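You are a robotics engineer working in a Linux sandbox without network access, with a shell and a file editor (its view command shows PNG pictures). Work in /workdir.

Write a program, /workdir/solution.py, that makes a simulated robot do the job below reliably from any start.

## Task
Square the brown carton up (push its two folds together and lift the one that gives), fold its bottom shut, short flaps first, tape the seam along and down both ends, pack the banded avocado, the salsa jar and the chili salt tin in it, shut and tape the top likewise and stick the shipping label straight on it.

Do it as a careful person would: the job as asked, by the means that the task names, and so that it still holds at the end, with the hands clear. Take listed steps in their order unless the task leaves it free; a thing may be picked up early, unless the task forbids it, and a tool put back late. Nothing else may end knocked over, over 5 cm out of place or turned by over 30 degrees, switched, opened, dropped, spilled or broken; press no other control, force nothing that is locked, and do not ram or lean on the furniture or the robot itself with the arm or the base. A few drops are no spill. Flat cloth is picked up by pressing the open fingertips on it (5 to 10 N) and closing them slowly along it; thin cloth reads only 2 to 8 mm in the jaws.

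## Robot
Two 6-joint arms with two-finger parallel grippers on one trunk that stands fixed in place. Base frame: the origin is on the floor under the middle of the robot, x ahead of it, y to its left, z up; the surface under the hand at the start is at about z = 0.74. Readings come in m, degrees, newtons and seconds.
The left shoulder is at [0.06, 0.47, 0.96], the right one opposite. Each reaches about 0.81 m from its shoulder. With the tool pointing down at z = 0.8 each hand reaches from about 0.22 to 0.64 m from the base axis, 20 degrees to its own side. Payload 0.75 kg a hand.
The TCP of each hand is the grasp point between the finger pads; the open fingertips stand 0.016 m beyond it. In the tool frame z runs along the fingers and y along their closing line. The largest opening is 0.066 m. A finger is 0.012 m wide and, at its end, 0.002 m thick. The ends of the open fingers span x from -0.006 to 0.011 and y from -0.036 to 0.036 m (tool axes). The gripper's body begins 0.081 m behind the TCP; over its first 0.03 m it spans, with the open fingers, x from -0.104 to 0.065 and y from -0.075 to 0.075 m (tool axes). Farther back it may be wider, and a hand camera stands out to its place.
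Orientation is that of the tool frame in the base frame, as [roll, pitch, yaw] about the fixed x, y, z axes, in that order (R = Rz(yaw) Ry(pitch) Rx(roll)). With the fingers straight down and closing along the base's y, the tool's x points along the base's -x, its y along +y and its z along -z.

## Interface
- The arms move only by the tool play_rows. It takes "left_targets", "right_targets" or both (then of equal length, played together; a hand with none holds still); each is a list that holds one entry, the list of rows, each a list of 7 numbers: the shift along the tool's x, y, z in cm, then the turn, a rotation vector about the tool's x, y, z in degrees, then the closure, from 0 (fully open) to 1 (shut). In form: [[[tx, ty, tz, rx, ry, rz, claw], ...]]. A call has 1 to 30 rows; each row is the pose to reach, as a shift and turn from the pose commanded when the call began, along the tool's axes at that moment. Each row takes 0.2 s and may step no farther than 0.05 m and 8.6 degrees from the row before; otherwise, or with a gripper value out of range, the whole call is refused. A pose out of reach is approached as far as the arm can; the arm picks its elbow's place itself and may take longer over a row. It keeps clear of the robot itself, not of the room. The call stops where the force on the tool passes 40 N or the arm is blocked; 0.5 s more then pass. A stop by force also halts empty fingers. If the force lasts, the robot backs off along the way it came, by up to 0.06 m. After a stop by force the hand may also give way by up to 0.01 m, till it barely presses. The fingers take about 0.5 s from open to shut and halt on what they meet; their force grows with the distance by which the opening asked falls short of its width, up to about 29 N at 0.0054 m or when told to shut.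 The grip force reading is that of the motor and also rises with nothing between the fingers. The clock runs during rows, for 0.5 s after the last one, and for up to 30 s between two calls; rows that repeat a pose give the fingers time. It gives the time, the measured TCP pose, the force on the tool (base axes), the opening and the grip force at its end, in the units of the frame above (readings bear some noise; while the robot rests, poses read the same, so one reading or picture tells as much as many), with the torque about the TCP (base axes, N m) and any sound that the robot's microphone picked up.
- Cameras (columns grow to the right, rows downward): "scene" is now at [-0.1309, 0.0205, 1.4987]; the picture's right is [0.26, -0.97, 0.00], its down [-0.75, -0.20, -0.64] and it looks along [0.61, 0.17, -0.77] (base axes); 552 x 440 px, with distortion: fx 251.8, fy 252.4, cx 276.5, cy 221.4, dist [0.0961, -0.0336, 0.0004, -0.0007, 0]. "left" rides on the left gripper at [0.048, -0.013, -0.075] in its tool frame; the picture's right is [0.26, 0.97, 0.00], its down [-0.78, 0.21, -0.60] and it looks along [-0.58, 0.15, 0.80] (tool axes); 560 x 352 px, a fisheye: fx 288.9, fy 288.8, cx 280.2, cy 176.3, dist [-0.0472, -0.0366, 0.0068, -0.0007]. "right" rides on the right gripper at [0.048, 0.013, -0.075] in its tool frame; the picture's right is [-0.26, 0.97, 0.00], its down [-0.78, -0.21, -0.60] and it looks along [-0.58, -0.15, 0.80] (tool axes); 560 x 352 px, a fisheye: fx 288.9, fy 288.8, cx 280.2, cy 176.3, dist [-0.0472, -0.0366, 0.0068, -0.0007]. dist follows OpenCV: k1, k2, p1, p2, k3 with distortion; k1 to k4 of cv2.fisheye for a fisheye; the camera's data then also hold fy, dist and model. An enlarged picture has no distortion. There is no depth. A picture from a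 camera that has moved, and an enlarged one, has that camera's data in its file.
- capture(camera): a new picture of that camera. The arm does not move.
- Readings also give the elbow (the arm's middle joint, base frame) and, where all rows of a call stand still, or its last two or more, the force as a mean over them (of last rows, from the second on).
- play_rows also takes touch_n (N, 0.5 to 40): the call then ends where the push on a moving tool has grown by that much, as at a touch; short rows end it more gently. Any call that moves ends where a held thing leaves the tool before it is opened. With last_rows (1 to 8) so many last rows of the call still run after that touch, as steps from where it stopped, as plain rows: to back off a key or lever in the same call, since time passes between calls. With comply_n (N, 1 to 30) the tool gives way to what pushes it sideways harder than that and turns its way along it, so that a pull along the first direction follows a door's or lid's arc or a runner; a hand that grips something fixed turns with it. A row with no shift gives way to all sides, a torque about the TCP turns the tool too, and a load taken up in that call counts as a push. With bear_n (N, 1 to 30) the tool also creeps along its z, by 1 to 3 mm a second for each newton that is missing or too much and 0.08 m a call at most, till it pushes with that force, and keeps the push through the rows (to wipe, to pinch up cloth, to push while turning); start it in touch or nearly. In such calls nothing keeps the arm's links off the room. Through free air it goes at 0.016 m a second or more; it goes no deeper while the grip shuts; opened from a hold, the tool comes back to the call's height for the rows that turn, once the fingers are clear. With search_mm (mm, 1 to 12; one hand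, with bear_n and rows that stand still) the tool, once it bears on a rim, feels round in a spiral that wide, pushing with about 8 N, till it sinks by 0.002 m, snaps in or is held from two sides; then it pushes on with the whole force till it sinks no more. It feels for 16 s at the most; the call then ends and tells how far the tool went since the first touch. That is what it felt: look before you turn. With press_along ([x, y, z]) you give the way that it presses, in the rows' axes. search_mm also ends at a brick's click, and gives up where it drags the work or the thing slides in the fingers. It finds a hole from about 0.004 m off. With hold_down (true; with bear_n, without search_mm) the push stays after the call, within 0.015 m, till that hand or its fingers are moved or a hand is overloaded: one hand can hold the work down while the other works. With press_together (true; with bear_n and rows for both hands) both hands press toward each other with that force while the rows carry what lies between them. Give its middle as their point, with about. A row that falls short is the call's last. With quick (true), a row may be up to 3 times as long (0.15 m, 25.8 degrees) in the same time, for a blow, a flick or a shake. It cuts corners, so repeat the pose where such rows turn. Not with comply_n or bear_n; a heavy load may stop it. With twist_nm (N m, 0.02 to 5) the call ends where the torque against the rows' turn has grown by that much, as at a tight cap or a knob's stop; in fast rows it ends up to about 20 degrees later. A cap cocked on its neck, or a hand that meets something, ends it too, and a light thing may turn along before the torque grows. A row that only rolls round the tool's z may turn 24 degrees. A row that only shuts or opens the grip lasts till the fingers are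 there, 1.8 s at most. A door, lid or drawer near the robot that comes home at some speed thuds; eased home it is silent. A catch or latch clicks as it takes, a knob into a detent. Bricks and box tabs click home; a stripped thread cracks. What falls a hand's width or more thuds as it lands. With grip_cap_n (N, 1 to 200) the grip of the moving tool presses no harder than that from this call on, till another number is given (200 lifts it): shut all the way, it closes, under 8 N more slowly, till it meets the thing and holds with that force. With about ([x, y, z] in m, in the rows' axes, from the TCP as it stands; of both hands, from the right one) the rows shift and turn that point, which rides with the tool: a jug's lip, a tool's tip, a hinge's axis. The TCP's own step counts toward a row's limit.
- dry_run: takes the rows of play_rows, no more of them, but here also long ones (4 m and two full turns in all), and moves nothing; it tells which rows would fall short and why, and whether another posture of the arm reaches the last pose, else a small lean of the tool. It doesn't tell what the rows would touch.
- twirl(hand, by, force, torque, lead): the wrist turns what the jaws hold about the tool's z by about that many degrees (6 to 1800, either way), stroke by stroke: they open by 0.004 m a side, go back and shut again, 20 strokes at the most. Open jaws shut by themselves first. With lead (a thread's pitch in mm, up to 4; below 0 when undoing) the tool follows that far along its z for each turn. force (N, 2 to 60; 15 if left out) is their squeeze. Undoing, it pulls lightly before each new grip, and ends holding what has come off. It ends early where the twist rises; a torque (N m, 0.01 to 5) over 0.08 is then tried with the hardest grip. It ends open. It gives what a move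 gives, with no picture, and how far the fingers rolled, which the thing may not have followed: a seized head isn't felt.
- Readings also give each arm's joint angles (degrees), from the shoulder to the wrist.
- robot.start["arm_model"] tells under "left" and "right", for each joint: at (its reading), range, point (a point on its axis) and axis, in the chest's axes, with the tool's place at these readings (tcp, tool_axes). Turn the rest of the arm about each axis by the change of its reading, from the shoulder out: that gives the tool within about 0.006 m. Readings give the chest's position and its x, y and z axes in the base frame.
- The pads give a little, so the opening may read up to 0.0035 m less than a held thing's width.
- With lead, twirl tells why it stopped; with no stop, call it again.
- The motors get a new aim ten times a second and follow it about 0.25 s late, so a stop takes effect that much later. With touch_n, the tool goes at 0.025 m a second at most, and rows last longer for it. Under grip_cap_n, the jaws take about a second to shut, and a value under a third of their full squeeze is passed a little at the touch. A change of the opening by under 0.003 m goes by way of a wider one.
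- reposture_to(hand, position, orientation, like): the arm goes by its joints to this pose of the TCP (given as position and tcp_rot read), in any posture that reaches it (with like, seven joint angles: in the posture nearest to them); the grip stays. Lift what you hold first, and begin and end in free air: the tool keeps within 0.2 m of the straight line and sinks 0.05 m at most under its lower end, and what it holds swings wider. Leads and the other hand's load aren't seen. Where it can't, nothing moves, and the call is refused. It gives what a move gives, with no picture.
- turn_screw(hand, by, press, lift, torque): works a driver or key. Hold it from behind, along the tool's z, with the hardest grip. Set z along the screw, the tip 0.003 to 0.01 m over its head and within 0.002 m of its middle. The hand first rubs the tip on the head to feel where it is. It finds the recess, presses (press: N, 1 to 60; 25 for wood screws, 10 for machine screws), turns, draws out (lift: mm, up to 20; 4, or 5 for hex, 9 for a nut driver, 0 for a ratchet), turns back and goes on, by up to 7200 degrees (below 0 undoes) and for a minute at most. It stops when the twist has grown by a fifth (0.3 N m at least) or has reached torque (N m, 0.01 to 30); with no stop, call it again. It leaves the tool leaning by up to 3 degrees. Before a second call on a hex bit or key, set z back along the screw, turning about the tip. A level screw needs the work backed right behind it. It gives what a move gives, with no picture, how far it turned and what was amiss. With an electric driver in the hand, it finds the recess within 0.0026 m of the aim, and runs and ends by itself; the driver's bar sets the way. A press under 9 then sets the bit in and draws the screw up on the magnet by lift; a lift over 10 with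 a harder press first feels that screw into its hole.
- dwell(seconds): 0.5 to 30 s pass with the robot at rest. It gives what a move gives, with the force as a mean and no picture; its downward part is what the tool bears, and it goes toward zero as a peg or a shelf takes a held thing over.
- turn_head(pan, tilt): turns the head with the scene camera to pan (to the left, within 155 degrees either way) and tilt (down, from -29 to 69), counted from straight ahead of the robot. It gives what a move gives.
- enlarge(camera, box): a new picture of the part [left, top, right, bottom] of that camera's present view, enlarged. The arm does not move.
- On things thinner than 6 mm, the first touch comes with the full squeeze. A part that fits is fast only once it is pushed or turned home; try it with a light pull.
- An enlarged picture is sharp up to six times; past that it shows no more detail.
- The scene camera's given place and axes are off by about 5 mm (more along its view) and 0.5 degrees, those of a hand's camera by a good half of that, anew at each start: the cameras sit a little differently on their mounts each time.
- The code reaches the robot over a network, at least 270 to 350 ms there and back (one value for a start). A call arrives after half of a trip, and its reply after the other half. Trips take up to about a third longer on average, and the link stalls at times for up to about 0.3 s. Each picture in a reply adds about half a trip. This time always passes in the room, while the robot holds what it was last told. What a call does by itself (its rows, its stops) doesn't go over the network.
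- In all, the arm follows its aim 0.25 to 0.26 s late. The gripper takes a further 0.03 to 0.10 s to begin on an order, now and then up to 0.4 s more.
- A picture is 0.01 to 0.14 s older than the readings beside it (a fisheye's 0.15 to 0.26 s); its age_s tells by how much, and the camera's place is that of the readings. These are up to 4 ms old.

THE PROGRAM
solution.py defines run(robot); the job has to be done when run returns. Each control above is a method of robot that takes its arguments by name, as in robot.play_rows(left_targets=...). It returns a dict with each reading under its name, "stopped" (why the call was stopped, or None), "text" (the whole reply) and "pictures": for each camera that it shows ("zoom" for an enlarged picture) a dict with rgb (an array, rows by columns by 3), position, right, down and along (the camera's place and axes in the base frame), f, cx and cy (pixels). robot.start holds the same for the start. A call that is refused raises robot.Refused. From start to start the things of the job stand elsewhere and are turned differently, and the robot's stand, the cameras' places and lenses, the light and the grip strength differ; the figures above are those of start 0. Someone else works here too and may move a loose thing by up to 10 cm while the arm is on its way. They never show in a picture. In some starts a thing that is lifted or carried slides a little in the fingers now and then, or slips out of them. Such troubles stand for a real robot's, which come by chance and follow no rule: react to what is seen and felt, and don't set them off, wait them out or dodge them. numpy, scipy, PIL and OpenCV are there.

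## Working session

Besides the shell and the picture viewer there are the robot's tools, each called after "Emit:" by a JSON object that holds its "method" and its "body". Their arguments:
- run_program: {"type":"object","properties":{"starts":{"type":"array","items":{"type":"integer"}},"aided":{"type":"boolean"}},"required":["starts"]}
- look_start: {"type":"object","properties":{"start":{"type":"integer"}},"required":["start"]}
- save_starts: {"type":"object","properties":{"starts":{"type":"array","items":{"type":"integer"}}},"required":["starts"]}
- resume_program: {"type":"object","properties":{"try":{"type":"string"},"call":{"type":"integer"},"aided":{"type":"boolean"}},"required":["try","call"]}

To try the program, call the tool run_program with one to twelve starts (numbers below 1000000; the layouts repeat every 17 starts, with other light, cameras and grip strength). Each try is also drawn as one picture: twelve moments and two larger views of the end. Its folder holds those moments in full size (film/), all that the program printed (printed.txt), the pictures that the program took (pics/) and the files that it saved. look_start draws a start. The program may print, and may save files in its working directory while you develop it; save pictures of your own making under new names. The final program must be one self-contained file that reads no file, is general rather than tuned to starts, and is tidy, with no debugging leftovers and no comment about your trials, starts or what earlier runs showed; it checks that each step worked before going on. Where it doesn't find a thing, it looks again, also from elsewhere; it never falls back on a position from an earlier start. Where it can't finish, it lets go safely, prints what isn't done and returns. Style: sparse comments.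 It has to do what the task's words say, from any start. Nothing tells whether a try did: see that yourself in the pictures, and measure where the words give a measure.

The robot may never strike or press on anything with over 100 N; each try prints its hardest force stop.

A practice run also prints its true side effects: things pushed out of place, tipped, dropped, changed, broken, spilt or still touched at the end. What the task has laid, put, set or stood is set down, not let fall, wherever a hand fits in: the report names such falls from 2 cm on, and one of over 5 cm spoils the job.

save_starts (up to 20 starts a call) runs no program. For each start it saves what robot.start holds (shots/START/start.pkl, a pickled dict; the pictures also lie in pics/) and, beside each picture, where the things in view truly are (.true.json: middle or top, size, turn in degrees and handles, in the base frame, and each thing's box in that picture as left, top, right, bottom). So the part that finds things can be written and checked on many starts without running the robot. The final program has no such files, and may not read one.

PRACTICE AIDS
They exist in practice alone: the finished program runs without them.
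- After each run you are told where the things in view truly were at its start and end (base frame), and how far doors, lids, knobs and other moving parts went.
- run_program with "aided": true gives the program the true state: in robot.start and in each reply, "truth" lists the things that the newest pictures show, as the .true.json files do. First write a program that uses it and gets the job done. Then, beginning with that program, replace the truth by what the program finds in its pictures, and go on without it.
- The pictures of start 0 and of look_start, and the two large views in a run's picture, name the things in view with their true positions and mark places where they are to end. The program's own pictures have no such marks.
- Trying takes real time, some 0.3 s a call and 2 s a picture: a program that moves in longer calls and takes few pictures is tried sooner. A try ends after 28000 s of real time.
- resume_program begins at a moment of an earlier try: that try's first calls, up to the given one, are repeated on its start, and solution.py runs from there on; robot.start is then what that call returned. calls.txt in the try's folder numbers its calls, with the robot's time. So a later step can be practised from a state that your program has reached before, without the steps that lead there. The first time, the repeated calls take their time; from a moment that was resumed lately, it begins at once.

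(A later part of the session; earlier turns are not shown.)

```bash
cd /workdir; cat src/[0-9]*.py > solution.py; python3 -m py_compile solution.py; python3 -m pyflakes solution.py; wc -l solution.py; grep -n "open(\|pickle\|truth\|print(" solution.py; awk 'length>130' solution.py | wc -l; python3 - <<'E'
import re
s=open('/workdir/solution.py').read()
for n in set(re.findall(r'def (\w+)',s))|set(re.findall(r'\b([A-Z][A-Z_]{2,})\b',s)):
    if len(re.findall(r'\b%s\b'%n,s))<2: print('unused',n)
E
cp -r src tmp/src_bak_086; ls runs/084_start91 | tr '\n' ' '; head -5 runs/084_start91/calls.txt
```

```text
2181 solution.py
1715:                return print(f'The tape gun stays where it fell, since {trouble}.')
2168:                print('While letting go:', trouble)
2179:        print(f'Stopped, since {trouble}. Not done:', ', '.join(name for name, _ in STEPS[done:]))
2
unused MORPH_ELLIPSE
unused LINE_AA
unused TM_CCORR
unused INTER_LINEAR
unused BORDER_REPLICATE
unused MORPH_CLOSE
calls.txt film film.png hist.pkl log.txt mark_cal.pkl mark_fold_bottom.pkl mark_fold_top.pkl mark_pack_goods.pkl mark_square_up.pkl mark_stick_label.pkl mark_tape_bottom.pkl mark_tape_top.pkl mark_turn_bottom_up.pkl mark_turn_over.pkl pics printed.txt s_0.png s_1.png s_2.png s_3.png s_4.png s_5.png s_6.png s_7.png s_8.png scene_cal.pkl scene_fold_bottom.pkl scene_fold_top.pkl scene_pack_goods.pkl scene_square_up.pkl scene_stick_label.pkl scene_tape_bottom.pkl scene_tape_top.pkl scene_turn_bottom_up.pkl scene_turn_over.pkl solution.py 1 1.7 s reposture_to
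2 3.8 s reposture_to
3 5.2 s turn_head
4 5.5 s capture
5 8.0 s reposture_to
python3.13: No module named pyflakes
```

Emit:
{"method": "run_program", "body": {"starts": [103,104,105,106,107,108,109,110,111,112,113,114]}}

```text
start 103: the program ran to its end; ended at 1419 s after 603 calls; force stops 0; side effects: none; picture: runs/086_start103/film.png
truly, at the start (base frame, m): brown carton middle [0.374, -0.206, 0.742], turned -81.0 degrees; banded avocado middle [0.37, 0.031, 0.772], turned -87.0 degrees; brown carton inside top [0.33, -0.213, 0.813], turned -81.0 degrees; salsa jar middle [0.437, 0.086, 0.778], turned -87.0 degrees; chili salt tin middle [0.441, -0.004, 0.761], turned -87.0 degrees; shipping label middle [0.581, 0.02, 0.815], turned -106.0 degrees; brown carton back wall middle [0.397, -0.344, 0.751], turned to 178.0 degrees (shut 90.0, open 0.0); brown carton back top flap middle [0.482, -0.33, 0.751], turned to 0.0 degrees (shut 90.0, open 0.0); brown carton back bottom flap middle [0.311, -0.358, 0.751], turned to 0.0 degrees (shut 90.0, open 0.0); red tape gun middle [0.432, -0.532, 0.769], turned 11.0 degrees; brown carton front top flap middle [0.46, -0.192, 0.742], turned to 0.0 degrees (shut 90.0, open 0.0); brown carton left wall middle [0.369, -0.176, 0.748], turned to 2.0 degrees (shut 90.0, open 0.0); brown carton front bottom flap middle [0.289, -0.219, 0.742], turned to 0.0 degrees (shut 90.0, open 0.0); brown carton left top flap middle [0.451, -0.163, 0.748], turned to 0.0 degrees (shut 90.0, open 0.0); brown carton left bottom flap middle [0.288, -0.189, 0.748], turned to 0.0 degrees (shut 90.0, open 0.0); goods tray middle [0.405, 0.04, 0.746], turned -87.0 degrees
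truly, at the end (base frame, m): brown carton middle [0.407, -0.152, 0.792], turned -36.0 degrees; banded avocado middle [0.347, -0.226, 0.771], turned 73.0 degrees; brown carton inside top [0.365, -0.21, 0.748], turned -36.0 degrees; salsa jar middle [0.401, -0.201, 0.779], turned -99.0 degrees; chili salt tin middle [0.356, -0.16, 0.763], turned -9.0 degrees; shipping label middle [0.383, -0.197, 0.845], turned -126.0 degrees; brown carton back top flap middle [0.345, -0.24, 0.843], turned to 89.9 degrees (shut 90.0, open 0.0); brown carton right top flap middle [0.419, -0.25, 0.839], turned to 90.0 degrees (shut 90.0, open 0.0); brown carton back wall middle [0.324, -0.269, 0.792], turned to 90.8 degrees (shut 90.0, open 0.0); red tape gun middle [0.435, -0.533, 0.769], turned 9.0 degrees; brown carton right wall middle [0.448, -0.271, 0.792], turned to 89.2 degrees (shut 90.0, open 0.0); brown carton left top flap middle [0.313, -0.171, 0.839], turned to 90.0 degrees (shut 90.0, open 0.0); brown carton front top flap middle [0.386, -0.181, 0.843], turned to 90.4 degrees (shut 90.0, open 0.0); linen caddy middle [0.537, 0.52, 0.764], turned -90.0 degrees; brown carton back bottom flap middle [0.345, -0.24, 0.742], turned to 90.0 degrees (shut 90.0, open 0.0); caddy knob middle [0.395, 0.737, 0.761], turned -90.0 degrees
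truly, parts that move: brown carton back wall turns from 90 (shut) to 0 (open) degrees: 178 at the start, 48.8 to 178 on the way, 90.8 at the end; brown carton back top flap turns from 90 (shut) to 0 (open) degrees: 0 at the start, -2.3 to 90.3 on the way, 89.9 at the end; brown carton back bottom flap turns from 90 (shut) to 0 (open) degrees: 0 at the start, -13 to 90.4 on the way, 90 at the end; brown carton front top flap turns from 90 (shut) to 0 (open) degrees: 0 at the start, -16.7 to 90.4 on the way, 90.4 at the end; brown carton left wall turns from 90 (shut) to 0 (open) degrees: 2 at the start, 2 to 131.2 on the way, 89.2 at the end; brown carton front bottom flap turns from 90 (shut) to 0 (open) degrees: 0 at the start, -1.6 to 90.3 on the way, 90 at the end; brown carton left top flap turns from 90 (shut) to 0 (open) degrees: 0 at the start, 0 to 122.6 on the way, 90 at the end; brown carton left bottom flap turns from 90 (shut) to 0 (open) degrees: 0 at the start, -0.3 to 114.9 on the way, 89.7 at the end

start 104: the program ran to its end; ended at 1348 s after 566 calls; force stops 0; side effects: none; picture: runs/086_start104/film.png
truly, at the start (base frame, m): brown carton middle [0.379, -0.045, 0.742], turned -72.0 degrees; banded avocado middle [0.366, 0.208, 0.772], turned -95.0 degrees; brown carton inside top [0.337, -0.059, 0.813], turned -72.0 degrees; salsa jar middle [0.441, 0.253, 0.778], turned -95.0 degrees; chili salt tin middle [0.433, 0.164, 0.761], turned -95.0 degrees; shipping label middle [0.558, 0.145, 0.815], turned -108.0 degrees; brown carton left bottom flap middle [0.291, -0.042, 0.748], turned to 0.0 degrees (shut 90.0, open 0.0); brown carton front bottom flap middle [0.297, -0.071, 0.742], turned to 0.0 degrees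 (shut 90.0, open 0.0); brown carton back bottom flap middle [0.339, -0.205, 0.751], turned to 0.0 degrees (shut 90.0, open 0.0); brown carton left wall middle [0.37, -0.016, 0.748], turned to 2.0 degrees (shut 90.0, open 0.0); brown carton back wall middle [0.422, -0.178, 0.751], turned to 178.0 degrees (shut 90.0, open 0.0); brown carton left top flap middle [0.449, 0.009, 0.748], turned to 0.0 degrees (shut 90.0, open 0.0); brown carton front top flap middle [0.461, -0.019, 0.742], turned to 0.0 degrees (shut 90.0, open 0.0); brown carton back top flap middle [0.504, -0.152, 0.751], turned to 0.0 degrees (shut 90.0, open 0.0); goods tray middle [0.403, 0.212, 0.746], turned -95.0 degrees; label feeder middle [0.583, 0.137, 0.777], turned -108.0 degrees
truly, at the end (base frame, m): brown carton middle [0.437, -0.107, 0.792], turned -31.0 degrees; banded avocado middle [0.387, -0.191, 0.771], turned 82.0 degrees; brown carton inside top [0.4, -0.169, 0.748], turned -31.0 degrees; salsa jar middle [0.437, -0.152, 0.779], turned -64.0 degrees; chili salt tin middle [0.387, -0.118, 0.763], turned -16.0 degrees; shipping label middle [0.558, 0.145, 0.815], turned -108.0 degrees; brown carton back top flap middle [0.378, -0.209, 0.868], turned to 46.5 degrees (shut 90.0, open 0.0); brown carton back wall middle [0.364, -0.231, 0.793], turned to 90.9 degrees (shut 90.0, open 0.0); brown carton right top flap middle [0.457, -0.204, 0.841], turned to 87.1 degrees (shut 90.0, open 0.0); brown carton left top flap middle [0.344, -0.135, 0.841], turned to 87.1 degrees (shut 90.0, open 0.0); brown carton front top flap middle [0.424, -0.129, 0.868], turned to 46.7 degrees (shut 90.0, open 0.0); brown carton right wall middle [0.488, -0.222, 0.792], turned to 89.1 degrees (shut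 90.0, open 0.0); red tape gun middle [0.607, -0.492, 0.769], turned 102.0 degrees; goods tray middle [0.403, 0.212, 0.746], turned -95.0 degrees; brown carton back bottom flap middle [0.383, -0.201, 0.742], turned to 89.9 degrees (shut 90.0, open 0.0)
truly, parts that move: brown carton left bottom flap turns from 90 (shut) to 0 (open) degrees: 0 at the start, 0 to 111.7 on the way, 89.7 at the end; brown carton front bottom flap turns from 90 (shut) to 0 (open) degrees: 0 at the start, -2 to 90.3 on the way, 89.9 at the end; brown carton back bottom flap turns from 90 (shut) to 0 (open) degrees: 0 at the start, -11.3 to 90.4 on the way, 89.9 at the end; brown carton left wall turns from 90 (shut) to 0 (open) degrees: 2 at the start, 2 to 132.6 on the way, 89.1 at the end; brown carton back wall turns from 90 (shut) to 0 (open) degrees: 178 at the start, 47.4 to 178 on the way, 90.9 at the end; brown carton left top flap turns from 90 (shut) to 0 (open) degrees: 0 at the start, 0 to 121.5 on the way, 87.1 at the end; brown carton front top flap turns from 90 (shut) to 0 (open) degrees: 0 at the start, -15 to 89.8 on the way, 46.7 at the end; brown carton back top flap turns from 90 (shut) to 0 (open) degrees: 0 at the start, -11.9 to 81.1 on the way, 46.5 at the end
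Stopped, since the hand cannot get at the tape gun. Not done: taping the top, sticking the label on

start 105: the program ran to its end; ended at 2020 s after 831 calls; force stops 0; side effects: none; picture: runs/086_start105/film.png
truly, at the start (base frame, m): brown carton middle [0.421, -0.008, 0.742], turned -86.0 degrees; banded avocado middle [0.43, 0.184, 0.772], turned -7.0 degrees; brown carton inside top [0.376, -0.012, 0.813], turned -86.0 degrees; salsa jar middle [0.386, 0.259, 0.778], turned -7.0 degrees; chili salt tin middle [0.475, 0.249, 0.761], turned -7.0 degrees; shipping label middle [0.614, 0.235, 0.815], turned -94.0 degrees; brown carton back wall middle [0.431, -0.148, 0.751], turned to 178.0 degrees (shut 90.0, open 0.0); brown carton back bottom flap middle [0.345, -0.154, 0.751], turned to 0.0 degrees (shut 90.0, open 0.0); brown carton front bottom flap middle [0.335, -0.015, 0.742], turned to 0.0 degrees (shut 90.0, open 0.0); brown carton back top flap middle [0.517, -0.141, 0.751], turned to 0.0 degrees (shut 90.0, open 0.0); brown carton left wall middle [0.419, 0.022, 0.748], turned to 2.0 degrees (shut 90.0, open 0.0); brown carton left bottom flap middle [0.336, 0.016, 0.748], turned to 0.0 degrees (shut 90.0, open 0.0); brown carton front top flap middle [0.507, -0.002, 0.742], turned to 0.0 degrees (shut 90.0, open 0.0); brown carton left top flap middle [0.501, 0.028, 0.748], turned to 0.0 degrees (shut 90.0, open 0.0); goods tray middle [0.427, 0.22, 0.746], turned -7.0 degrees; label feeder middle [0.64, 0.233, 0.777], turned -94.0 degrees
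truly, at the end (base frame, m): brown carton middle [0.428, -0.114, 0.792], turned -35.0 degrees; banded avocado middle [0.368, -0.193, 0.771], turned -101.0 degrees; salsa jar middle [0.421, -0.158, 0.779], turned 47.0 degrees; chili salt tin middle [0.378, -0.12, 0.763], turned 94.0 degrees; shipping label middle [0.406, -0.157, 0.845], turned -124.0 degrees; brown carton back top flap middle [0.367, -0.203, 0.843], turned to 89.8 degrees (shut 90.0, open 0.0); brown carton back wall middle [0.346, -0.232, 0.792], turned to 90.8 degrees (shut 90.0, open 0.0); brown carton right top flap middle [0.441, -0.211, 0.839], turned to 90.0 degrees (shut 90.0, open 0.0); red tape gun middle [0.491, -0.365, 0.769], turned 18.0 degrees; brown carton right wall middle [0.47, -0.232, 0.792], turned to 89.2 degrees (shut 90.0, open 0.0); brown carton left top flap middle [0.333, -0.134, 0.839], turned to 90.0 degrees (shut 90.0, open 0.0); brown carton front top flap middle [0.407, -0.143, 0.843], turned to 90.3 degrees (shut 90.0, open 0.0); brown carton back bottom flap middle [0.367, -0.203, 0.742], turned to 90.0 degrees (shut 90.0, open 0.0); goods tray middle [0.427, 0.22, 0.746], turned -7.0 degrees
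truly, parts that move: brown carton back wall turns from 90 (shut) to 0 (open) degrees: 178 at the start, 48.5 to 178 on the way, 90.8 at the end; brown carton back bottom flap turns from 90 (shut) to 0 (open) degrees: 0 at the start, -11 to 90.4 on the way, 90 at the end; brown carton front bottom flap turns from 90 (shut) to 0 (open) degrees: 0 at the start, -2 to 90.3 on the way, 90 at the end; brown carton back top flap turns from 90 (shut) to 0 (open) degrees: 0 at the start, -7.4 to 90.3 on the way, 89.8 at the end; brown carton left wall turns from 90 (shut) to 0 (open) degrees: 2 at the start, 2 to 131.5 on the way, 89.2 at the end; brown carton left bottom flap turns from 90 (shut) to 0 (open) degrees: 0 at the start, 0 to 117.5 on the way, 89.7 at the end; brown carton front top flap turns from 90 (shut) to 0 (open) degrees: 0 at the start, -11.9 to 90.4 on the way, 90.3 at the end; brown carton left top flap turns from 90 (shut) to 0 (open) degrees: 0 at the start, 0 to 117.9 on the way, 90 at the end

start 106: the program ran to its end; ended at 1360 s after 585 calls; force stops 0; side effects: none; picture: runs/086_start106/film.png
truly, at the start (base frame, m): brown carton middle [0.421, -0.201, 0.742], turned -65.0 degrees; banded avocado middle [0.355, 0.155, 0.772], turned -94.0 degrees; brown carton inside top [0.38, -0.22, 0.813], turned -65.0 degrees; salsa jar middle [0.429, 0.202, 0.778], turned -94.0 degrees; chili salt tin middle [0.423, 0.112, 0.761], turned -94.0 degrees; shipping label middle [0.551, 0.036, 0.815], turned -82.0 degrees; goods tray middle [0.392, 0.16, 0.746], turned -94.0 degrees; label feeder middle [0.576, 0.039, 0.777], turned -82.0 degrees; brown carton left top flap middle [0.483, -0.14, 0.748], turned to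 0.0 degrees (shut 90.0, open 0.0); brown carton left bottom flap middle [0.333, -0.209, 0.748], turned to 0.0 degrees (shut 90.0, open 0.0); brown carton front bottom flap middle [0.343, -0.238, 0.742], turned to 0.0 degrees (shut 90.0, open 0.0); brown carton left wall middle [0.408, -0.174, 0.748], turned to 2.0 degrees (shut 90.0, open 0.0); brown carton back bottom flap middle [0.401, -0.365, 0.751], turned to 0.0 degrees (shut 90.0, open 0.0); brown carton front top flap middle [0.499, -0.165, 0.742], turned to 0.0 degrees (shut 90.0, open 0.0); brown carton back wall middle [0.48, -0.328, 0.751], turned to 178.0 degrees (shut 90.0, open 0.0); brown carton back top flap middle [0.558, -0.292, 0.751], turned to 0.0 degrees (shut 90.0, open 0.0)
truly, at the end (base frame, m): brown carton middle [0.428, -0.109, 0.792], turned -35.0 degrees; banded avocado middle [0.373, -0.183, 0.771], turned 80.0 degrees; brown carton inside top [0.386, -0.168, 0.748], turned -35.0 degrees; salsa jar middle [0.425, -0.153, 0.779], turned -83.0 degrees; chili salt tin middle [0.379, -0.116, 0.763], turned -74.0 degrees; shipping label middle [0.41, -0.155, 0.845], turned -125.0 degrees; red tape gun middle [0.445, -0.552, 0.769], turned 8.0 degrees; brown carton back top flap middle [0.367, -0.198, 0.843], turned to 89.9 degrees (shut 90.0, open 0.0); brown carton back wall middle [0.346, -0.228, 0.792], turned to 90.7 degrees (shut 90.0, open 0.0); brown carton right top flap middle [0.441, -0.207, 0.839], turned to 90.0 degrees (shut 90.0, open 0.0); linen caddy middle [0.537, 0.52, 0.764], turned -90.0 degrees; brown carton right wall middle [0.47, -0.227, 0.792], turned to 89.3 degrees (shut 90.0, open 0.0); brown carton left top flap middle [0.333, -0.13, 0.839], turned to 90.0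 degrees (shut 90.0, open 0.0); brown carton front top flap middle [0.407, -0.138, 0.843], turned to 90.3 degrees (shut 90.0, open 0.0); caddy knob middle [0.395, 0.737, 0.761], turned -90.0 degrees; brown carton back bottom flap middle [0.367, -0.198, 0.742], turned to 90.0 degrees (shut 90.0, open 0.0)
truly, parts that move: brown carton left top flap turns from 90 (shut) to 0 (open) degrees: 0 at the start, 0 to 120.6 on the way, 90 at the end; brown carton left bottom flap turns from 90 (shut) to 0 (open) degrees: 0 at the start, 0 to 123.4 on the way, 89.7 at the end; brown carton front bottom flap turns from 90 (shut) to 0 (open) degrees: 0 at the start, 0 to 90.4 on the way, 90 at the end; brown carton left wall turns from 90 (shut) to 0 (open) degrees: 2 at the start, 2 to 133.9 on the way, 89.3 at the end; brown carton back bottom flap turns from 90 (shut) to 0 (open) degrees: 0 at the start, -10.5 to 90.4 on the way, 90 at the end; brown carton front top flap turns from 90 (shut) to 0 (open) degrees: 0 at the start, -12.4 to 90.4 on the way, 90.3 at the end; brown carton back wall turns from 90 (shut) to 0 (open) degrees: 178 at the start, 46.1 to 178 on the way, 90.7 at the end; brown carton back top flap turns from 90 (shut) to 0 (open) degrees: 0 at the start, -9.6 to 90.4 on the way, 89.9 at the end

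start 107: the program ran to its end; ended at 1729 s after 722 calls; force stops 0; side effects: none; picture: runs/086_start107/film.png
truly, at the start (base frame, m): banded avocado middle [0.369, 0.06, 0.772], turned -103.0 degrees; brown carton inside top [0.45, -0.194, 0.813], turned -104.0 degrees; salsa jar middle [0.449, 0.095, 0.778], turned -103.0 degrees; chili salt tin middle [0.429, 0.008, 0.761], turned -103.0 degrees; shipping label middle [0.584, 0.075, 0.815], turned -103.0 degrees; brown carton back bottom flap middle [0.377, -0.32, 0.751], turned to 0.0 degrees (shut 90.0, open 0.0); brown carton front bottom flap middle [0.41, -0.184, 0.742], turned to 0.0 degrees (shut 90.0, open 0.0); brown carton left bottom flap middle [0.42, -0.155, 0.748], turned to 0.0 degrees (shut 90.0, open 0.0); brown carton back wall middle [0.46, -0.34, 0.751], turned to 178.0 degrees (shut 90.0, open 0.0); brown carton left wall middle [0.501, -0.175, 0.748], turned to 2.0 degrees (shut 90.0, open 0.0); goods tray middle [0.406, 0.059, 0.746], turned -103.0 degrees; brown carton back top flap middle [0.544, -0.36, 0.751], turned to 0.0 degrees (shut 90.0, open 0.0); brown carton left top flap middle [0.581, -0.194, 0.748], turned to 0.0 degrees (shut 90.0, open 0.0); brown carton front top flap middle [0.577, -0.224, 0.742], turned to 0.0 degrees (shut 90.0, open 0.0); label feeder middle [0.609, 0.069, 0.777], turned -103.0 degrees
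truly, at the end (base frame, m): brown carton middle [0.431, -0.109, 0.792], turned -35.0 degrees; banded avocado middle [0.377, -0.187, 0.771], turned 71.0 degrees; brown carton inside top [0.389, -0.167, 0.748], turned -35.0 degrees; salsa jar middle [0.429, -0.149, 0.779], turned -115.0 degrees; chili salt tin middle [0.381, -0.116, 0.763], turned -122.0 degrees; shipping label middle [0.409, -0.156, 0.845], turned -125.0 degrees; brown carton back top flap middle [0.37, -0.198, 0.843], turned to 89.9 degrees (shut 90.0, open 0.0); brown carton back wall middle [0.349, -0.227, 0.792], turned to 90.9 degrees (shut 90.0, open 0.0); brown carton right top flap middle [0.443, -0.207, 0.839], turned to 90.0 degrees (shut 90.0, open 0.0); red tape gun middle [0.506, -0.59, 0.769], turned 16.0 degrees; brown carton right wall middle [0.473, -0.227, 0.792], turned to 89.1 degrees (shut 90.0, open 0.0); brown carton left top flap middle [0.336, -0.129, 0.839], turned to 90.0 degrees (shut 90.0, open 0.0); brown carton front top flap middle [0.41, -0.138, 0.843], turned to 90.3 degrees (shut 90.0, open 0.0); brown carton back bottom flap middle [0.37, -0.198, 0.742], turned to 90.0 degrees (shut 90.0, open 0.0); caddy knob middle [0.445, 0.737, 0.761], turned -90.0 degrees; linen caddy middle [0.587, 0.52, 0.764], turned -90.0 degrees
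truly, parts that move: brown carton back bottom flap turns from 90 (shut) to 0 (open) degrees: 0 at the start, -13 to 90.4 on the way, 90 at the end; brown carton front bottom flap turns from 90 (shut) to 0 (open) degrees: 0 at the start, -0.1 to 90.3 on the way, 90 at the end; brown carton left bottom flap turns from 90 (shut) to 0 (open) degrees: 0 at the start, 0 to 119.8 on the way, 89.7 at the end; brown carton back wall turns from 90 (shut) to 0 (open) degrees: 178 at the start, 48.1 to 178 on the way, 90.9 at the end; brown carton left wall turns from 90 (shut) to 0 (open) degrees: 2 at the start, 2 to 131.9 on the way, 89.1 at the end; brown carton back top flap turns from 90 (shut) to 0 (open) degrees: 0 at the start, -11.3 to 90.3 on the way, 89.9 at the end; brown carton left top flap turns from 90 (shut) to 0 (open) degrees: 0 at the start, 0 to 119.8 on the way, 90 at the end; brown carton front top flap turns from 90 (shut) to 0 (open) degrees: 0 at the start, -13.3 to 90.4 on the way, 90.3 at the end

start 108: the program ran to its end; ended at 1469 s after 611 calls; force stops 0; side effects: none; picture: runs/086_start108/film.png
truly, at the start (base frame, m): brown carton middle [0.39, -0.112, 0.742], turned -107.0 degrees; banded avocado middle [0.333, 0.13, 0.772], turned -97.0 degrees; brown carton inside top [0.347, -0.099, 0.813], turned -107.0 degrees; salsa jar middle [0.408, 0.174, 0.778], turned -97.0 degrees; chili salt tin middle [0.398, 0.085, 0.761], turned -97.0 degrees; shipping label middle [0.537, 0.163, 0.815], turned -115.0 degrees; goods tray middle [0.369, 0.133, 0.746], turned -97.0 degrees; brown carton left bottom flap middle [0.32, -0.059, 0.748], turned to 0.0 degrees (shut 90.0, open 0.0); brown carton front bottom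 flap middle [0.307, -0.086, 0.742], turned to 0.0 degrees (shut 90.0, open 0.0); brown carton left wall middle [0.399, -0.083, 0.748], turned to 2.0 degrees (shut 90.0, open 0.0); brown carton back bottom flap middle [0.266, -0.22, 0.751], turned to 0.0 degrees (shut 90.0, open 0.0); brown carton back wall middle [0.348, -0.246, 0.751], turned to 178.0 degrees (shut 90.0, open 0.0); label feeder middle [0.56, 0.152, 0.777], turned -115.0 degrees; brown carton left top flap middle [0.477, -0.108, 0.748], turned to 0.0 degrees (shut 90.0, open 0.0); brown carton front top flap middle [0.472, -0.138, 0.742], turned to 0.0 degrees (shut 90.0, open 0.0); brown carton back top flap middle [0.43, -0.271, 0.751], turned to 0.0 degrees (shut 90.0, open 0.0)
truly, at the end (base frame, m): brown carton middle [0.429, -0.116, 0.792], turned -36.0 degrees; banded avocado middle [0.371, -0.188, 0.771], turned 69.0 degrees; brown carton inside top [0.386, -0.174, 0.748], turned -36.0 degrees; salsa jar middle [0.428, -0.159, 0.779], turned -108.0 degrees; chili salt tin middle [0.377, -0.124, 0.763], turned -77.0 degrees; shipping label middle [0.406, -0.158, 0.846], turned -124.0 degrees; red tape gun middle [0.45, -0.457, 0.769], turned 14.0 degrees; brown carton back top flap middle [0.367, -0.204, 0.843], turned to 89.8 degrees (shut 90.0, open 0.0); brown carton back wall middle [0.346, -0.233, 0.792], turned to 90.9 degrees (shut 90.0, open 0.0); brown carton right top flap middle [0.441, -0.213, 0.839], turned to 90.0 degrees (shut 90.0, open 0.0); brown carton right wall middle [0.47, -0.234, 0.792], turned to 89.1 degrees (shut 90.0, open 0.0); brown carton left top flap middle [0.334, -0.135, 0.839], turned to 90.0 degrees (shut 90.0, open 0.0); brown carton front top flap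 middle [0.408, -0.144, 0.843], turned to 90.3 degrees (shut 90.0, open 0.0); linen caddy middle [0.537, 0.62, 0.764], turned -90.0 degrees; brown carton back bottom flap middle [0.367, -0.204, 0.742], turned to 90.0 degrees (shut 90.0, open 0.0)
truly, parts that move: brown carton left bottom flap turns from 90 (shut) to 0 (open) degrees: 0 at the start, 0 to 120.5 on the way, 89.7 at the end; brown carton front bottom flap turns from 90 (shut) to 0 (open) degrees: 0 at the start, -3.8 to 90.3 on the way, 90 at the end; brown carton left wall turns from 90 (shut) to 0 (open) degrees: 2 at the start, 2 to 131.5 on the way, 89.1 at the end; brown carton back bottom flap turns from 90 (shut) to 0 (open) degrees: 0 at the start, -16.3 to 90.4 on the way, 90 at the end; brown carton back wall turns from 90 (shut) to 0 (open) degrees: 178 at the start, 48.5 to 178 on the way, 90.9 at the end; brown carton left top flap turns from 90 (shut) to 0 (open) degrees: 0 at the start, 0 to 121.9 on the way, 90 at the end; brown carton front top flap turns from 90 (shut) to 0 (open) degrees: 0 at the start, -15.8 to 90.3 on the way, 90.3 at the end; brown carton back top flap turns from 90 (shut) to 0 (open) degrees: 0 at the start, -10 to 90.3 on the way, 89.8 at the end

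start 109: the program ran to its end; ended at 1395 s after 592 calls; force stops 0; side effects: none; picture: runs/086_start109/film.png
truly, at the start (base frame, m): banded avocado middle [0.385, 0.098, 0.772], turned 105.0 degrees; brown carton inside top [0.443, -0.178, 0.813], turned -89.0 degrees; salsa jar middle [0.331, 0.03, 0.778], turned 105.0 degrees; chili salt tin middle [0.308, 0.117, 0.761], turned 105.0 degrees; shipping label middle [0.552, 0.011, 0.815], turned -75.0 degrees; goods tray middle [0.352, 0.082, 0.746], turned 105.0 degrees; brown carton back bottom flap middle [0.403, -0.318, 0.751], turned to 0.0 degrees (shut 90.0, open 0.0); brown carton back wall middle [0.489, -0.317, 0.751], turned to 178.0 degrees (shut 90.0, open 0.0); label feeder middle [0.577, 0.018, 0.777], turned -75.0 degrees; brown carton left bottom flap middle [0.405, -0.148, 0.748], turned to 0.0 degrees (shut 90.0, open 0.0); brown carton front bottom flap middle [0.401, -0.178, 0.742], turned to 0.0 degrees (shut 90.0, open 0.0); brown carton back top flap middle [0.575, -0.316, 0.751], turned to 0.0 degrees (shut 90.0, open 0.0); brown carton left wall middle [0.487, -0.147, 0.748], turned to 2.0 degrees (shut 90.0, open 0.0); brown carton front top flap middle [0.574, -0.176, 0.742], turned to 0.0 degrees (shut 90.0, open 0.0); brown carton left top flap middle [0.57, -0.146, 0.748], turned to 0.0 degrees (shut 90.0, open 0.0); red tape gun middle [0.427, -0.574, 0.769], turned 16.0 degrees
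truly, at the end (base frame, m): brown carton middle [0.409, -0.135, 0.792], turned -36.0 degrees; banded avocado middle [0.352, -0.212, 0.771], turned 64.0 degrees; brown carton inside top [0.367, -0.193, 0.748], turned -36.0 degrees; salsa jar middle [0.42, -0.179, 0.78], turned 93.0 degrees; chili salt tin middle [0.356, -0.145, 0.763], turned 167.0 degrees; shipping label middle [0.382, -0.178, 0.846], turned -125.0 degrees; brown carton back top flap middle [0.347, -0.223, 0.843], turned to 89.9 degrees (shut 90.0, open 0.0); brown carton right top flap middle [0.421, -0.233, 0.839], turned to 90.0 degrees (shut 90.0, open 0.0); brown carton back wall middle [0.326, -0.252, 0.792], turned to 90.8 degrees (shut 90.0, open 0.0); red tape gun middle [0.432, -0.57, 0.769], turned 15.0 degrees; brown carton right wall middle [0.45, -0.253, 0.792], turned to 89.2 degrees (shut 90.0, open 0.0); brown carton left top flap middle [0.314, -0.154, 0.839], turned to 90.0 degrees (shut 90.0, open 0.0); brown carton front top flap middle [0.388, -0.164, 0.843], turned to 90.3 degrees (shut 90.0, open 0.0); linen caddy middle [0.537, 0.52, 0.764], turned -90.0 degrees; caddy knob middle [0.395, 0.737, 0.761], turned -90.0 degrees; brown carton back bottom flap middle [0.347, -0.223, 0.742], turned to 90.0 degrees (shut 90.0, open 0.0)
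truly, parts that move: brown carton back bottom flap turns from 90 (shut) to 0 (open) degrees: 0 at the start, -15.9 to 90.4 on the way, 90 at the end; brown carton back wall turns from 90 (shut) to 0 (open) degrees: 178 at the start, 48.4 to 178 on the way, 90.8 at the end; brown carton left bottom flap turns from 90 (shut) to 0 (open) degrees: 0 at the start, 0 to 119.3 on the way, 89.7 at the end; brown carton front bottom flap turns from 90 (shut) to 0 (open) degrees: 0 at the start, -1.6 to 90.3 on the way, 90 at the end; brown carton back top flap turns from 90 (shut) to 0 (open) degrees: 0 at the start, -7.4 to 90.3 on the way, 89.9 at the end; brown carton left wall turns from 90 (shut) to 0 (open) degrees: 2 at the start, 2 to 131.6 on the way, 89.2 at the end; brown carton front top flap turns from 90 (shut) to 0 (open) degrees: 0 at the start, -16.3 to 90.4 on the way, 90.3 at the end; brown carton left top flap turns from 90 (shut) to 0 (open) degrees: 0 at the start, 0 to 117.5 on the way, 90 at the end

start 110: the program ran to its end; ended at 1502 s after 626 calls; force stops 0; side effects: none; picture: runs/086_start110/film.png
truly, at the start (base frame, m): brown carton middle [0.441, -0.145, 0.742], turned -91.0 degrees; banded avocado middle [0.367, 0.048, 0.772], turned -15.0 degrees; brown carton inside top [0.397, -0.145, 0.813], turned -91.0 degrees; salsa jar middle [0.335, 0.129, 0.778], turned -15.0 degrees; chili salt tin middle [0.422, 0.105, 0.761], turned -15.0 degrees; shipping label middle [0.56, 0.082, 0.815], turned -93.0 degrees; goods tray middle [0.37, 0.084, 0.746], turned -15.0 degrees; brown carton back bottom flap middle [0.354, -0.284, 0.751], turned to 0.0 degrees (shut 90.0, open 0.0); label feeder middle [0.586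, 0.08, 0.777], turned -93.0 degrees; brown carton front bottom flap middle [0.355, -0.144, 0.742], turned to 0.0 degrees (shut 90.0, open 0.0); brown carton back wall middle [0.44, -0.285, 0.751], turned to 178.0 degrees (shut 90.0, open 0.0); brown carton left bottom flap middle [0.359, -0.114, 0.748], turned to 0.0 degrees (shut 90.0, open 0.0); brown carton left wall middle [0.442, -0.115, 0.748], turned to 2.0 degrees (shut 90.0, open 0.0); brown carton back top flap middle [0.526, -0.286, 0.751], turned to 0.0 degrees (shut 90.0, open 0.0); brown carton front top flap middle [0.528, -0.146, 0.742], turned to 0.0 degrees (shut 90.0, open 0.0); brown carton left top flap middle [0.524, -0.116, 0.748], turned to 0.0 degrees (shut 90.0, open 0.0)
truly, at the end (base frame, m): brown carton middle [0.425, -0.107, 0.792], turned -35.0 degrees; banded avocado middle [0.368, -0.191, 0.771], turned -101.0 degrees; brown carton inside top [0.383, -0.166, 0.748], turned -35.0 degrees; salsa jar middle [0.42, -0.15, 0.779], turned -44.0 degrees; chili salt tin middle [0.37, -0.114, 0.763], turned -39.0 degrees; shipping label middle [0.404, -0.15, 0.846], turned -124.0 degrees; brown carton back top flap middle [0.365, -0.197, 0.843], turned to 89.8 degrees (shut 90.0, open 0.0); red tape gun middle [0.473, -0.487, 0.769], turned 8.0 degrees; brown carton back wall middle [0.344, -0.227, 0.792], turned to 91.1 degrees (shut 90.0, open 0.0); brown carton right top flap middle [0.438, -0.205, 0.839], turned to 90.0 degrees (shut 90.0, open 0.0); linen caddy middle [0.537, 0.57, 0.764], turned -90.0 degrees; brown carton right wall middle [0.468, -0.225, 0.792], turned to 88.9 degrees (shut 90.0, open 0.0); brown carton left top flap middle [0.33, -0.129, 0.839], turned to 90.0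 degrees (shut 90.0, open 0.0); brown carton front top flap middle [0.404, -0.137, 0.843], turned to 90.4 degrees (shut 90.0, open 0.0); brown carton back bottom flap middle [0.365, -0.197, 0.742], turned to 90.0 degrees (shut 90.0, open 0.0)
truly, parts that move: brown carton back bottom flap turns from 90 (shut) to 0 (open) degrees: 0 at the start, -12.1 to 90.4 on the way, 90 at the end; brown carton front bottom flap turns from 90 (shut) to 0 (open) degrees: 0 at the start, -1.4 to 90.3 on the way, 90 at the end; brown carton back wall turns from 90 (shut) to 0 (open) degrees: 178 at the start, 49.1 to 178 on the way, 91.1 at the end; brown carton left bottom flap turns from 90 (shut) to 0 (open) degrees: 0 at the start, 0 to 123.1 on the way, 89.7 at the end; brown carton left wall turns from 90 (shut) to 0 (open) degrees: 2 at the start, 2 to 130.9 on the way, 88.9 at the end; brown carton back top flap turns from 90 (shut) to 0 (open) degrees: 0 at the start, -9.1 to 90.3 on the way, 89.8 at the end; brown carton front top flap turns from 90 (shut) to 0 (open) degrees: 0 at the start, -15.2 to 90.4 on the way, 90.4 at the end; brown carton left top flap turns from 90 (shut) to 0 (open) degrees: 0 at the start, 0 to 119.6 on the way, 90 at the end

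start 111: the program ran to its end; ended at 1345 s after 535 calls; force stops 0; side effects: none; picture: runs/086_start111/film.png
truly, at the start (base frame, m): brown carton middle [0.381, -0.194, 0.742], turned -82.0 degrees; banded avocado middle [0.297, 0.101, 0.772], turned -113.0 degrees; brown carton inside top [0.337, -0.2, 0.813], turned -82.0 degrees; salsa jar middle [0.382, 0.121, 0.778], turned -113.0 degrees; chili salt tin middle [0.347, 0.038, 0.761], turned -113.0 degrees; shipping label middle [0.504, 0.033, 0.815], turned -90.0 degrees; goods tray middle [0.333, 0.093, 0.746], turned -113.0 degrees; label feeder middle [0.53, 0.033, 0.777], turned -90.0 degrees; brown carton back wall middle [0.401, -0.332, 0.751], turned to 178.0 degrees (shut 90.0, open 0.0); brown carton left wall middle [0.376, -0.164, 0.748], turned to 2.0 degrees (shut 90.0, open 0.0); brown carton back bottom flap middle [0.315, -0.345, 0.751], turned to 0.0 degrees (shut 90.0, open 0.0); brown carton back top flap middle [0.486, -0.32, 0.751], turned to 0.0 degrees (shut 90.0, open 0.0); brown carton front bottom flap middle [0.295, -0.206, 0.742], turned to 0.0 degrees (shut 90.0, open 0.0); brown carton left bottom flap middle [0.295, -0.176, 0.748], turned to 0.0 degrees (shut 90.0, open 0.0); brown carton left top flap middle [0.458, -0.152, 0.748], turned to 0.0 degrees (shut 90.0, open 0.0); brown carton front top flap middle [0.466, -0.181, 0.742], turned to 0.0 degrees (shut 90.0, open 0.0)
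truly, at the end (base frame, m): brown carton middle [0.426, -0.109, 0.792], turned -35.0 degrees; banded avocado middle [0.368, -0.184, 0.771], turned 67.0 degrees; brown carton inside top [0.384, -0.168, 0.748], turned -35.0 degrees; salsa jar middle [0.426, -0.151, 0.779], turned -142.0 degrees; chili salt tin middle [0.378, -0.117, 0.763], turned -119.0 degrees; shipping label middle [0.407, -0.154, 0.845], turned -125.0 degrees; red tape gun middle [0.43, -0.494, 0.769], turned 4.0 degrees; brown carton back top flap middle [0.365, -0.199, 0.843], turned to 89.8 degrees (shut 90.0, open 0.0); brown carton back wall middle [0.345, -0.228, 0.792], turned to 91.1 degrees (shut 90.0, open 0.0); brown carton right top flap middle [0.439, -0.207, 0.839], turned to 90.0 degrees (shut 90.0, open 0.0); linen caddy middle [0.487, 0.62, 0.764], turned -90.0 degrees; brown carton right wall middle [0.468, -0.228, 0.792], turned to 88.9 degrees (shut 90.0, open 0.0); brown carton left top flap middle [0.332, -0.13, 0.839], turned to 90.0 degrees (shut 90.0, open 0.0); brown carton front top flap middle [0.405, -0.138, 0.843], turned to 90.3 degrees (shut 90.0, open 0.0); brown carton back bottom flap middle [0.365, -0.199, 0.742], turned to 90.0 degrees (shut 90.0, open 0.0)
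truly, parts that move: brown carton back wall turns from 90 (shut) to 0 (open) degrees: 178 at the start, 48.3 to 178 on the way, 91.1 at the end; brown carton left wall turns from 90 (shut) to 0 (open) degrees: 2 at the start, 2 to 131.7 on the way, 88.9 at the end; brown carton back bottom flap turns from 90 (shut) to 0 (open) degrees: 0 at the start, -13.2 to 90.4 on the way, 90 at the end; brown carton back top flap turns from 90 (shut) to 0 (open) degrees: 0 at the start, -9.3 to 90.3 on the way, 89.8 at the end; brown carton front bottom flap turns from 90 (shut) to 0 (open) degrees: 0 at the start, -1.5 to 90.3 on the way, 90 at the end; brown carton left bottom flap turns from 90 (shut) to 0 (open) degrees: 0 at the start, 0 to 115.1 on the way, 89.7 at the end; brown carton left top flap turns from 90 (shut) to 0 (open) degrees: 0 at the start, 0 to 113.7 on the way, 90 at the end; brown carton front top flap turns from 90 (shut) to 0 (open) degrees: 0 at the start, -13.4 to 90.3 on the way, 90.3 at the end

start 112: the program ran to its end; ended at 1329 s after 538 calls; force stops 0; side effects: none; picture: runs/086_start112/film.png
truly, at the start (base frame, m): brown carton middle [0.379, -0.23, 0.742], turned -97.0 degrees; banded avocado middle [0.312, 0.104, 0.772], turned -101.0 degrees; brown carton inside top [0.334, -0.224, 0.813], turned -97.0 degrees; salsa jar middle [0.391, 0.142, 0.778], turned -101.0 degrees; chili salt tin middle [0.374, 0.053, 0.761], turned -101.0 degrees; shipping label middle [0.53, 0.0, 0.815], turned -71.0 degrees; goods tray middle [0.349, 0.104, 0.746], turned -101.0 degrees; brown carton back top flap middle [0.446, -0.38, 0.751], turned to 0.0 degrees (shut 90.0, open 0.0); brown carton back wall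 middle [0.361, -0.369, 0.751], turned to 178.0 degrees (shut 90.0, open 0.0); label feeder middle [0.555, 0.009, 0.777], turned -71.0 degrees; brown carton front top flap middle [0.464, -0.241, 0.742], turned to 0.0 degrees (shut 90.0, open 0.0); brown carton back bottom flap middle [0.275, -0.358, 0.751], turned to 0.0 degrees (shut 90.0, open 0.0); brown carton left top flap middle [0.464, -0.211, 0.748], turned to 0.0 degrees (shut 90.0, open 0.0); brown carton left wall middle [0.382, -0.2, 0.748], turned to 2.0 degrees (shut 90.0, open 0.0); brown carton front bottom flap middle [0.293, -0.219, 0.742], turned to 0.0 degrees (shut 90.0, open 0.0); brown carton left bottom flap middle [0.301, -0.19, 0.748], turned to 0.0 degrees (shut 90.0, open 0.0)
truly, at the end (base frame, m): brown carton middle [0.428, -0.186, 0.792], turned -37.0 degrees; banded avocado middle [0.369, -0.256, 0.771], turned 67.0 degrees; brown carton inside top [0.385, -0.244, 0.748], turned -37.0 degrees; salsa jar middle [0.424, -0.229, 0.779], turned -110.0 degrees; chili salt tin middle [0.379, -0.191, 0.763], turned -122.0 degrees; shipping label middle [0.53, 0.0, 0.815], turned -71.0 degrees; brown carton back top flap middle [0.365, -0.274, 0.843], turned to 90.3 degrees (shut 90.0, open 0.0); brown carton back wall middle [0.344, -0.303, 0.792], turned to 91.0 degrees (shut 90.0, open 0.0); brown carton right top flap middle [0.438, -0.285, 0.839], turned to 90.0 degrees (shut 90.0, open 0.0); brown carton left top flap middle [0.333, -0.205, 0.839], turned to 90.0 degrees (shut 90.0, open 0.0); brown carton front top flap middle [0.407, -0.215, 0.843], turned to 90.3 degrees (shut 90.0, open 0.0); red tape gun middle [0.439, -0.583, 0.769], turned 21.0 degrees; brown carton right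 wall middle [0.467, -0.306, 0.792], turned to 89.0 degrees (shut 90.0, open 0.0); linen caddy middle [0.487, 0.52, 0.764], turned -90.0 degrees; brown carton back bottom flap middle [0.365, -0.274, 0.742], turned to 90.0 degrees (shut 90.0, open 0.0); brown carton left wall middle [0.304, -0.184, 0.792], turned to 89.0 degrees (shut 90.0, open 0.0)
truly, parts that move: brown carton back top flap turns from 90 (shut) to 0 (open) degrees: 0 at the start, -11.3 to 90.3 on the way, 90.3 at the end; brown carton back wall turns from 90 (shut) to 0 (open) degrees: 178 at the start, 48 to 178 on the way, 91 at the end; brown carton front top flap turns from 90 (shut) to 0 (open) degrees: 0 at the start, -13.4 to 90.3 on the way, 90.3 at the end; brown carton back bottom flap turns from 90 (shut) to 0 (open) degrees: 0 at the start, -13 to 90.4 on the way, 90 at the end; brown carton left top flap turns from 90 (shut) to 0 (open) degrees: 0 at the start, 0 to 123.1 on the way, 90 at the end; brown carton left wall turns from 90 (shut) to 0 (open) degrees: 2 at the start, 2 to 132 on the way, 89 at the end; brown carton front bottom flap turns from 90 (shut) to 0 (open) degrees: 0 at the start, -1.5 to 90.3 on the way, 90 at the end; brown carton left bottom flap turns from 90 (shut) to 0 (open) degrees: 0 at the start, 0 to 120.6 on the way, 89.7 at the end
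Stopped, since the left hand cannot reach [ 0.42 -0.2   0.88]. Not done: taping the top, sticking the label on

start 113: the program ran to its end; ended at 1408 s after 609 calls; force stops 1, the hardest at 45 N; side effects: none; picture: runs/086_start113/film.png
truly, at the start (base frame, m): brown carton middle [0.363, -0.066, 0.742], turned -108.0 degrees; banded avocado middle [0.284, 0.246, 0.772], turned -88.0 degrees; brown carton inside top [0.321, -0.052, 0.813], turned -108.0 degrees; salsa jar middle [0.351, 0.301, 0.778], turned -88.0 degrees; chili salt tin middle [0.355, 0.211, 0.761], turned -88.0 degrees; shipping label middle [0.526, 0.154, 0.815], turned -79.0 degrees; brown carton left wall middle [0.372, -0.037, 0.748], turned to 2.0 degrees (shut 90.0, open 0.0); brown carton left bottom flap middle [0.294, -0.012, 0.748], turned to 0.0 degrees (shut 90.0, open 0.0); brown carton front bottom flap middle [0.281, -0.04, 0.742], turned to 0.0 degrees (shut 90.0, open 0.0); brown carton left top flap middle [0.451, -0.062, 0.748], turned to 0.0 degrees (shut 90.0, open 0.0); brown carton front top flap middle [0.446, -0.092, 0.742], turned to 0.0 degrees (shut 90.0, open 0.0); brown carton back wall middle [0.321, -0.199, 0.751], turned to 178.0 degrees (shut 90.0, open 0.0); goods tray middle [0.319, 0.255, 0.746], turned -88.0 degrees; brown carton back bottom flap middle [0.239, -0.173, 0.751], turned to 0.0 degrees (shut 90.0, open 0.0); label feeder middle [0.551, 0.159, 0.777], turned -79.0 degrees; brown carton back top flap middle [0.403, -0.225, 0.751], turned to 0.0 degrees (shut 90.0, open 0.0)
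truly, at the end (base frame, m): brown carton middle [0.425, -0.105, 0.792], turned -34.0 degrees; banded avocado middle [0.371, -0.182, 0.771], turned 62.0 degrees; salsa jar middle [0.424, -0.15, 0.779], turned -76.0 degrees; chili salt tin middle [0.383, -0.118, 0.763], turned -7.0 degrees; shipping label middle [0.408, -0.151, 0.845], turned -124.0 degrees; red tape gun middle [0.4, -0.394, 0.769], turned 30.0 degrees; brown carton back top flap middle [0.365, -0.195, 0.843], turned to 89.8 degrees (shut 90.0, open 0.0); brown carton back wall middle [0.344, -0.224, 0.792], turned to 90.4 degrees (shut 90.0, open 0.0); brown carton right top flap middle [0.439, -0.202, 0.839], turned to 90.0 degrees (shut 90.0, open 0.0); goods tray middle [0.319, 0.255, 0.746], turned -88.0 degrees; brown carton right wall middle [0.469, -0.222, 0.792], turned to 89.6 degrees (shut 90.0, open 0.0); brown carton left top flap middle [0.33, -0.127, 0.839], turned to 90.0 degrees (shut 90.0, open 0.0); brown carton front top flap middle [0.405, -0.134, 0.843], turned to 90.3 degrees (shut 90.0, open 0.0); linen caddy middle [0.487, 0.67, 0.764], turned -90.0 degrees
truly, parts that move: brown carton left wall turns from 90 (shut) to 0 (open) degrees: 2 at the start, 2 to 135 on the way, 89.6 at the end; brown carton left bottom flap turns from 90 (shut) to 0 (open) degrees: 0 at the start, 0 to 121.5 on the way, 89.7 at the end; brown carton front bottom flap turns from 90 (shut) to 0 (open) degrees: 0 at the start, -3.1 to 90.3 on the way, 90 at the end; brown carton left top flap turns from 90 (shut) to 0 (open) degrees: 0 at the start, 0 to 120.9 on the way, 90 at the end; brown carton front top flap turns from 90 (shut) to 0 (open) degrees: 0 at the start, -10.7 to 90.3 on the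 way, 90.3 at the end; brown carton back wall turns from 90 (shut) to 0 (open) degrees: 178 at the start, 45 to 178 on the way, 90.4 at the end; brown carton back bottom flap turns from 90 (shut) to 0 (open) degrees: 0 at the start, -11.7 to 90.3 on the way, 90 at the end; brown carton back top flap turns from 90 (shut) to 0 (open) degrees: 0 at the start, -0.2 to 90.4 on the way, 89.8 at the end

start 114: the program ran to its end; ended at 1515 s after 636 calls; force stops 0; side effects: none; picture: runs/086_start114/film.png
truly, at the start (base frame, m): brown carton middle [0.407, -0.115, 0.742], turned -90.0 degrees; banded avocado middle [0.349, 0.041, 0.772], turned 0.0 degrees; brown carton inside top [0.362, -0.115, 0.813], turned -90.0 degrees; salsa jar middle [0.297, 0.111, 0.778], turned 0.0 degrees; chili salt tin middle [0.387, 0.111, 0.761], turned 0.0 degrees; shipping label middle [0.543, 0.103, 0.815], turned -118.0 degrees; goods tray middle [0.342, 0.077, 0.746], turned 0.0 degrees; brown carton left bottom flap middle [0.325, -0.085, 0.748], turned to 0.0 degrees (shut 90.0, open 0.0); brown carton back bottom flap middle [0.321, -0.255, 0.751], turned to 0.0 degrees (shut 90.0, open 0.0); brown carton front bottom flap middle [0.321, -0.115, 0.742], turned to 0.0 degrees (shut 90.0, open 0.0); label feeder middle [0.566, 0.091, 0.777], turned -118.0 degrees; brown carton left wall middle [0.407, -0.085, 0.748], turned to 2.0 degrees (shut 90.0, open 0.0); brown carton back wall middle [0.407, -0.255, 0.751], turned to 178.0 degrees (shut 90.0, open 0.0); brown carton left top flap middle [0.489, -0.085, 0.748], turned to 0.0 degrees (shut 90.0, open 0.0); brown carton back top flap middle [0.493, -0.255, 0.751], turned to 0.0 degrees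 (shut 90.0, open 0.0); brown carton front top flap middle [0.493, -0.115, 0.742], turned to 0.0 degrees (shut 90.0, open 0.0)
truly, at the end (base frame, m): brown carton middle [0.419, -0.106, 0.792], turned -34.0 degrees; banded avocado middle [0.369, -0.199, 0.771], turned -82.0 degrees; brown carton inside top [0.378, -0.165, 0.748], turned -34.0 degrees; salsa jar middle [0.43, -0.16, 0.78], turned -11.0 degrees; chili salt tin middle [0.379, -0.124, 0.762], turned 0.0 degrees; shipping label middle [0.398, -0.149, 0.845], turned -123.0 degrees; red tape gun middle [0.458, -0.471, 0.769], turned 3.0 degrees; brown carton back top flap middle [0.359, -0.196, 0.843], turned to 89.8 degrees (shut 90.0, open 0.0); brown carton back wall middle [0.339, -0.225, 0.792], turned to 90.8 degrees (shut 90.0, open 0.0); brown carton right top flap middle [0.433, -0.203, 0.839], turned to 90.0 degrees (shut 90.0, open 0.0); brown carton right wall middle [0.463, -0.223, 0.792], turned to 89.2 degrees (shut 90.0, open 0.0); brown carton left top flap middle [0.324, -0.128, 0.839], turned to 90.0 degrees (shut 90.0, open 0.0); brown carton front top flap middle [0.399, -0.135, 0.843], turned to 90.3 degrees (shut 90.0, open 0.0); linen caddy middle [0.537, 0.62, 0.764], turned -90.0 degrees; brown carton back bottom flap middle [0.359, -0.196, 0.742], turned to 90.0 degrees (shut 90.0, open 0.0)
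truly, parts that move: brown carton left bottom flap turns from 90 (shut) to 0 (open) degrees: 0 at the start, 0 to 119.5 on the way, 89.7 at the end; brown carton back bottom flap turns from 90 (shut) to 0 (open) degrees: 0 at the start, -16.4 to 90.4 on the way, 90 at the end; brown carton front bottom flap turns from 90 (shut) to 0 (open) degrees: 0 at the start, -1.4 to 90.4 on the way, 90 at the end; brown carton left wall turns from 90 (shut) to 0 (open) degrees: 2 at the start, 2 to 132.3 on the way, 89.2 at the end; brown carton back wall turns from 90 (shut) to 0 (open) degrees: 178 at the start, 47.7 to 178 on the way, 90.8 at the end; brown carton left top flap turns from 90 (shut) to 0 (open) degrees: 0 at the start, 0 to 116 on the way, 90 at the end; brown carton back top flap turns from 90 (shut) to 0 (open) degrees: 0 at the start, -1.8 to 90.3 on the way, 89.8 at the end; brown carton front top flap turns from 90 (shut) to 0 (open) degrees: 0 at the start, -17.8 to 90.4 on the way, 90.3 at the end
```

```bash
cd /workdir; cat tmp/mont2.py; for s in 103 104 105 106 107 108 109 110 111 112 113 114; do ls runs/086_start$s/pics/*zoom.png | sort -t/ -k4 -n | tail -1; done > tmp/last.txt; cat tmp/last.txt | head -3; python3 tmp/mont2.py 4 0.62 $(cat tmp/last.txt); ls runs/086_start104/film; head -c 600 runs/086_start104/printed.txt
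```

```text
import sys,cv2,numpy as np,os
c=int(sys.argv[1]); k=float(sys.argv[2]); ims=[]
for f in sys.argv[3:]:
    im=cv2.imread(f); s=k*min(552/im.shape[1],443/im.shape[0]); im=cv2.resize(im,None,fx=s,fy=s,interpolation=cv2.INTER_AREA)
    o=np.zeros((int(443*k)+1,int(552*k)+1,3),np.uint8); o[:im.shape[0],:im.shape[1]]=im
    cv2.putText(o,os.path.basename(f)[2:-4],(4,16),0,.55,(0,255,255),2); ims.append(o)
c=min(c,len(ims))
while len(ims)%c: ims.append(ims[0]*0)
cv2.imwrite('/workdir/tmp/m.png',np.vstack([np.hstack(ims[i:i+c]) for i in range(0,len(ims),c)]))
runs/086_start103/pics/663_zoom.png
runs/086_start104/pics/622_zoom.png
runs/086_start105/pics/898_zoom.png
00_0s.png
01_30s.png
02_89s.png
03_134s.png
04_188s.png
05_298s.png
06_479s.png
07_659s.png
08_821s.png
09_965s.png
10_1187s.png
11_1348s.png
Stopped, since the hand cannot get at the tape gun. Not done: taping the top, sticking the label on
```

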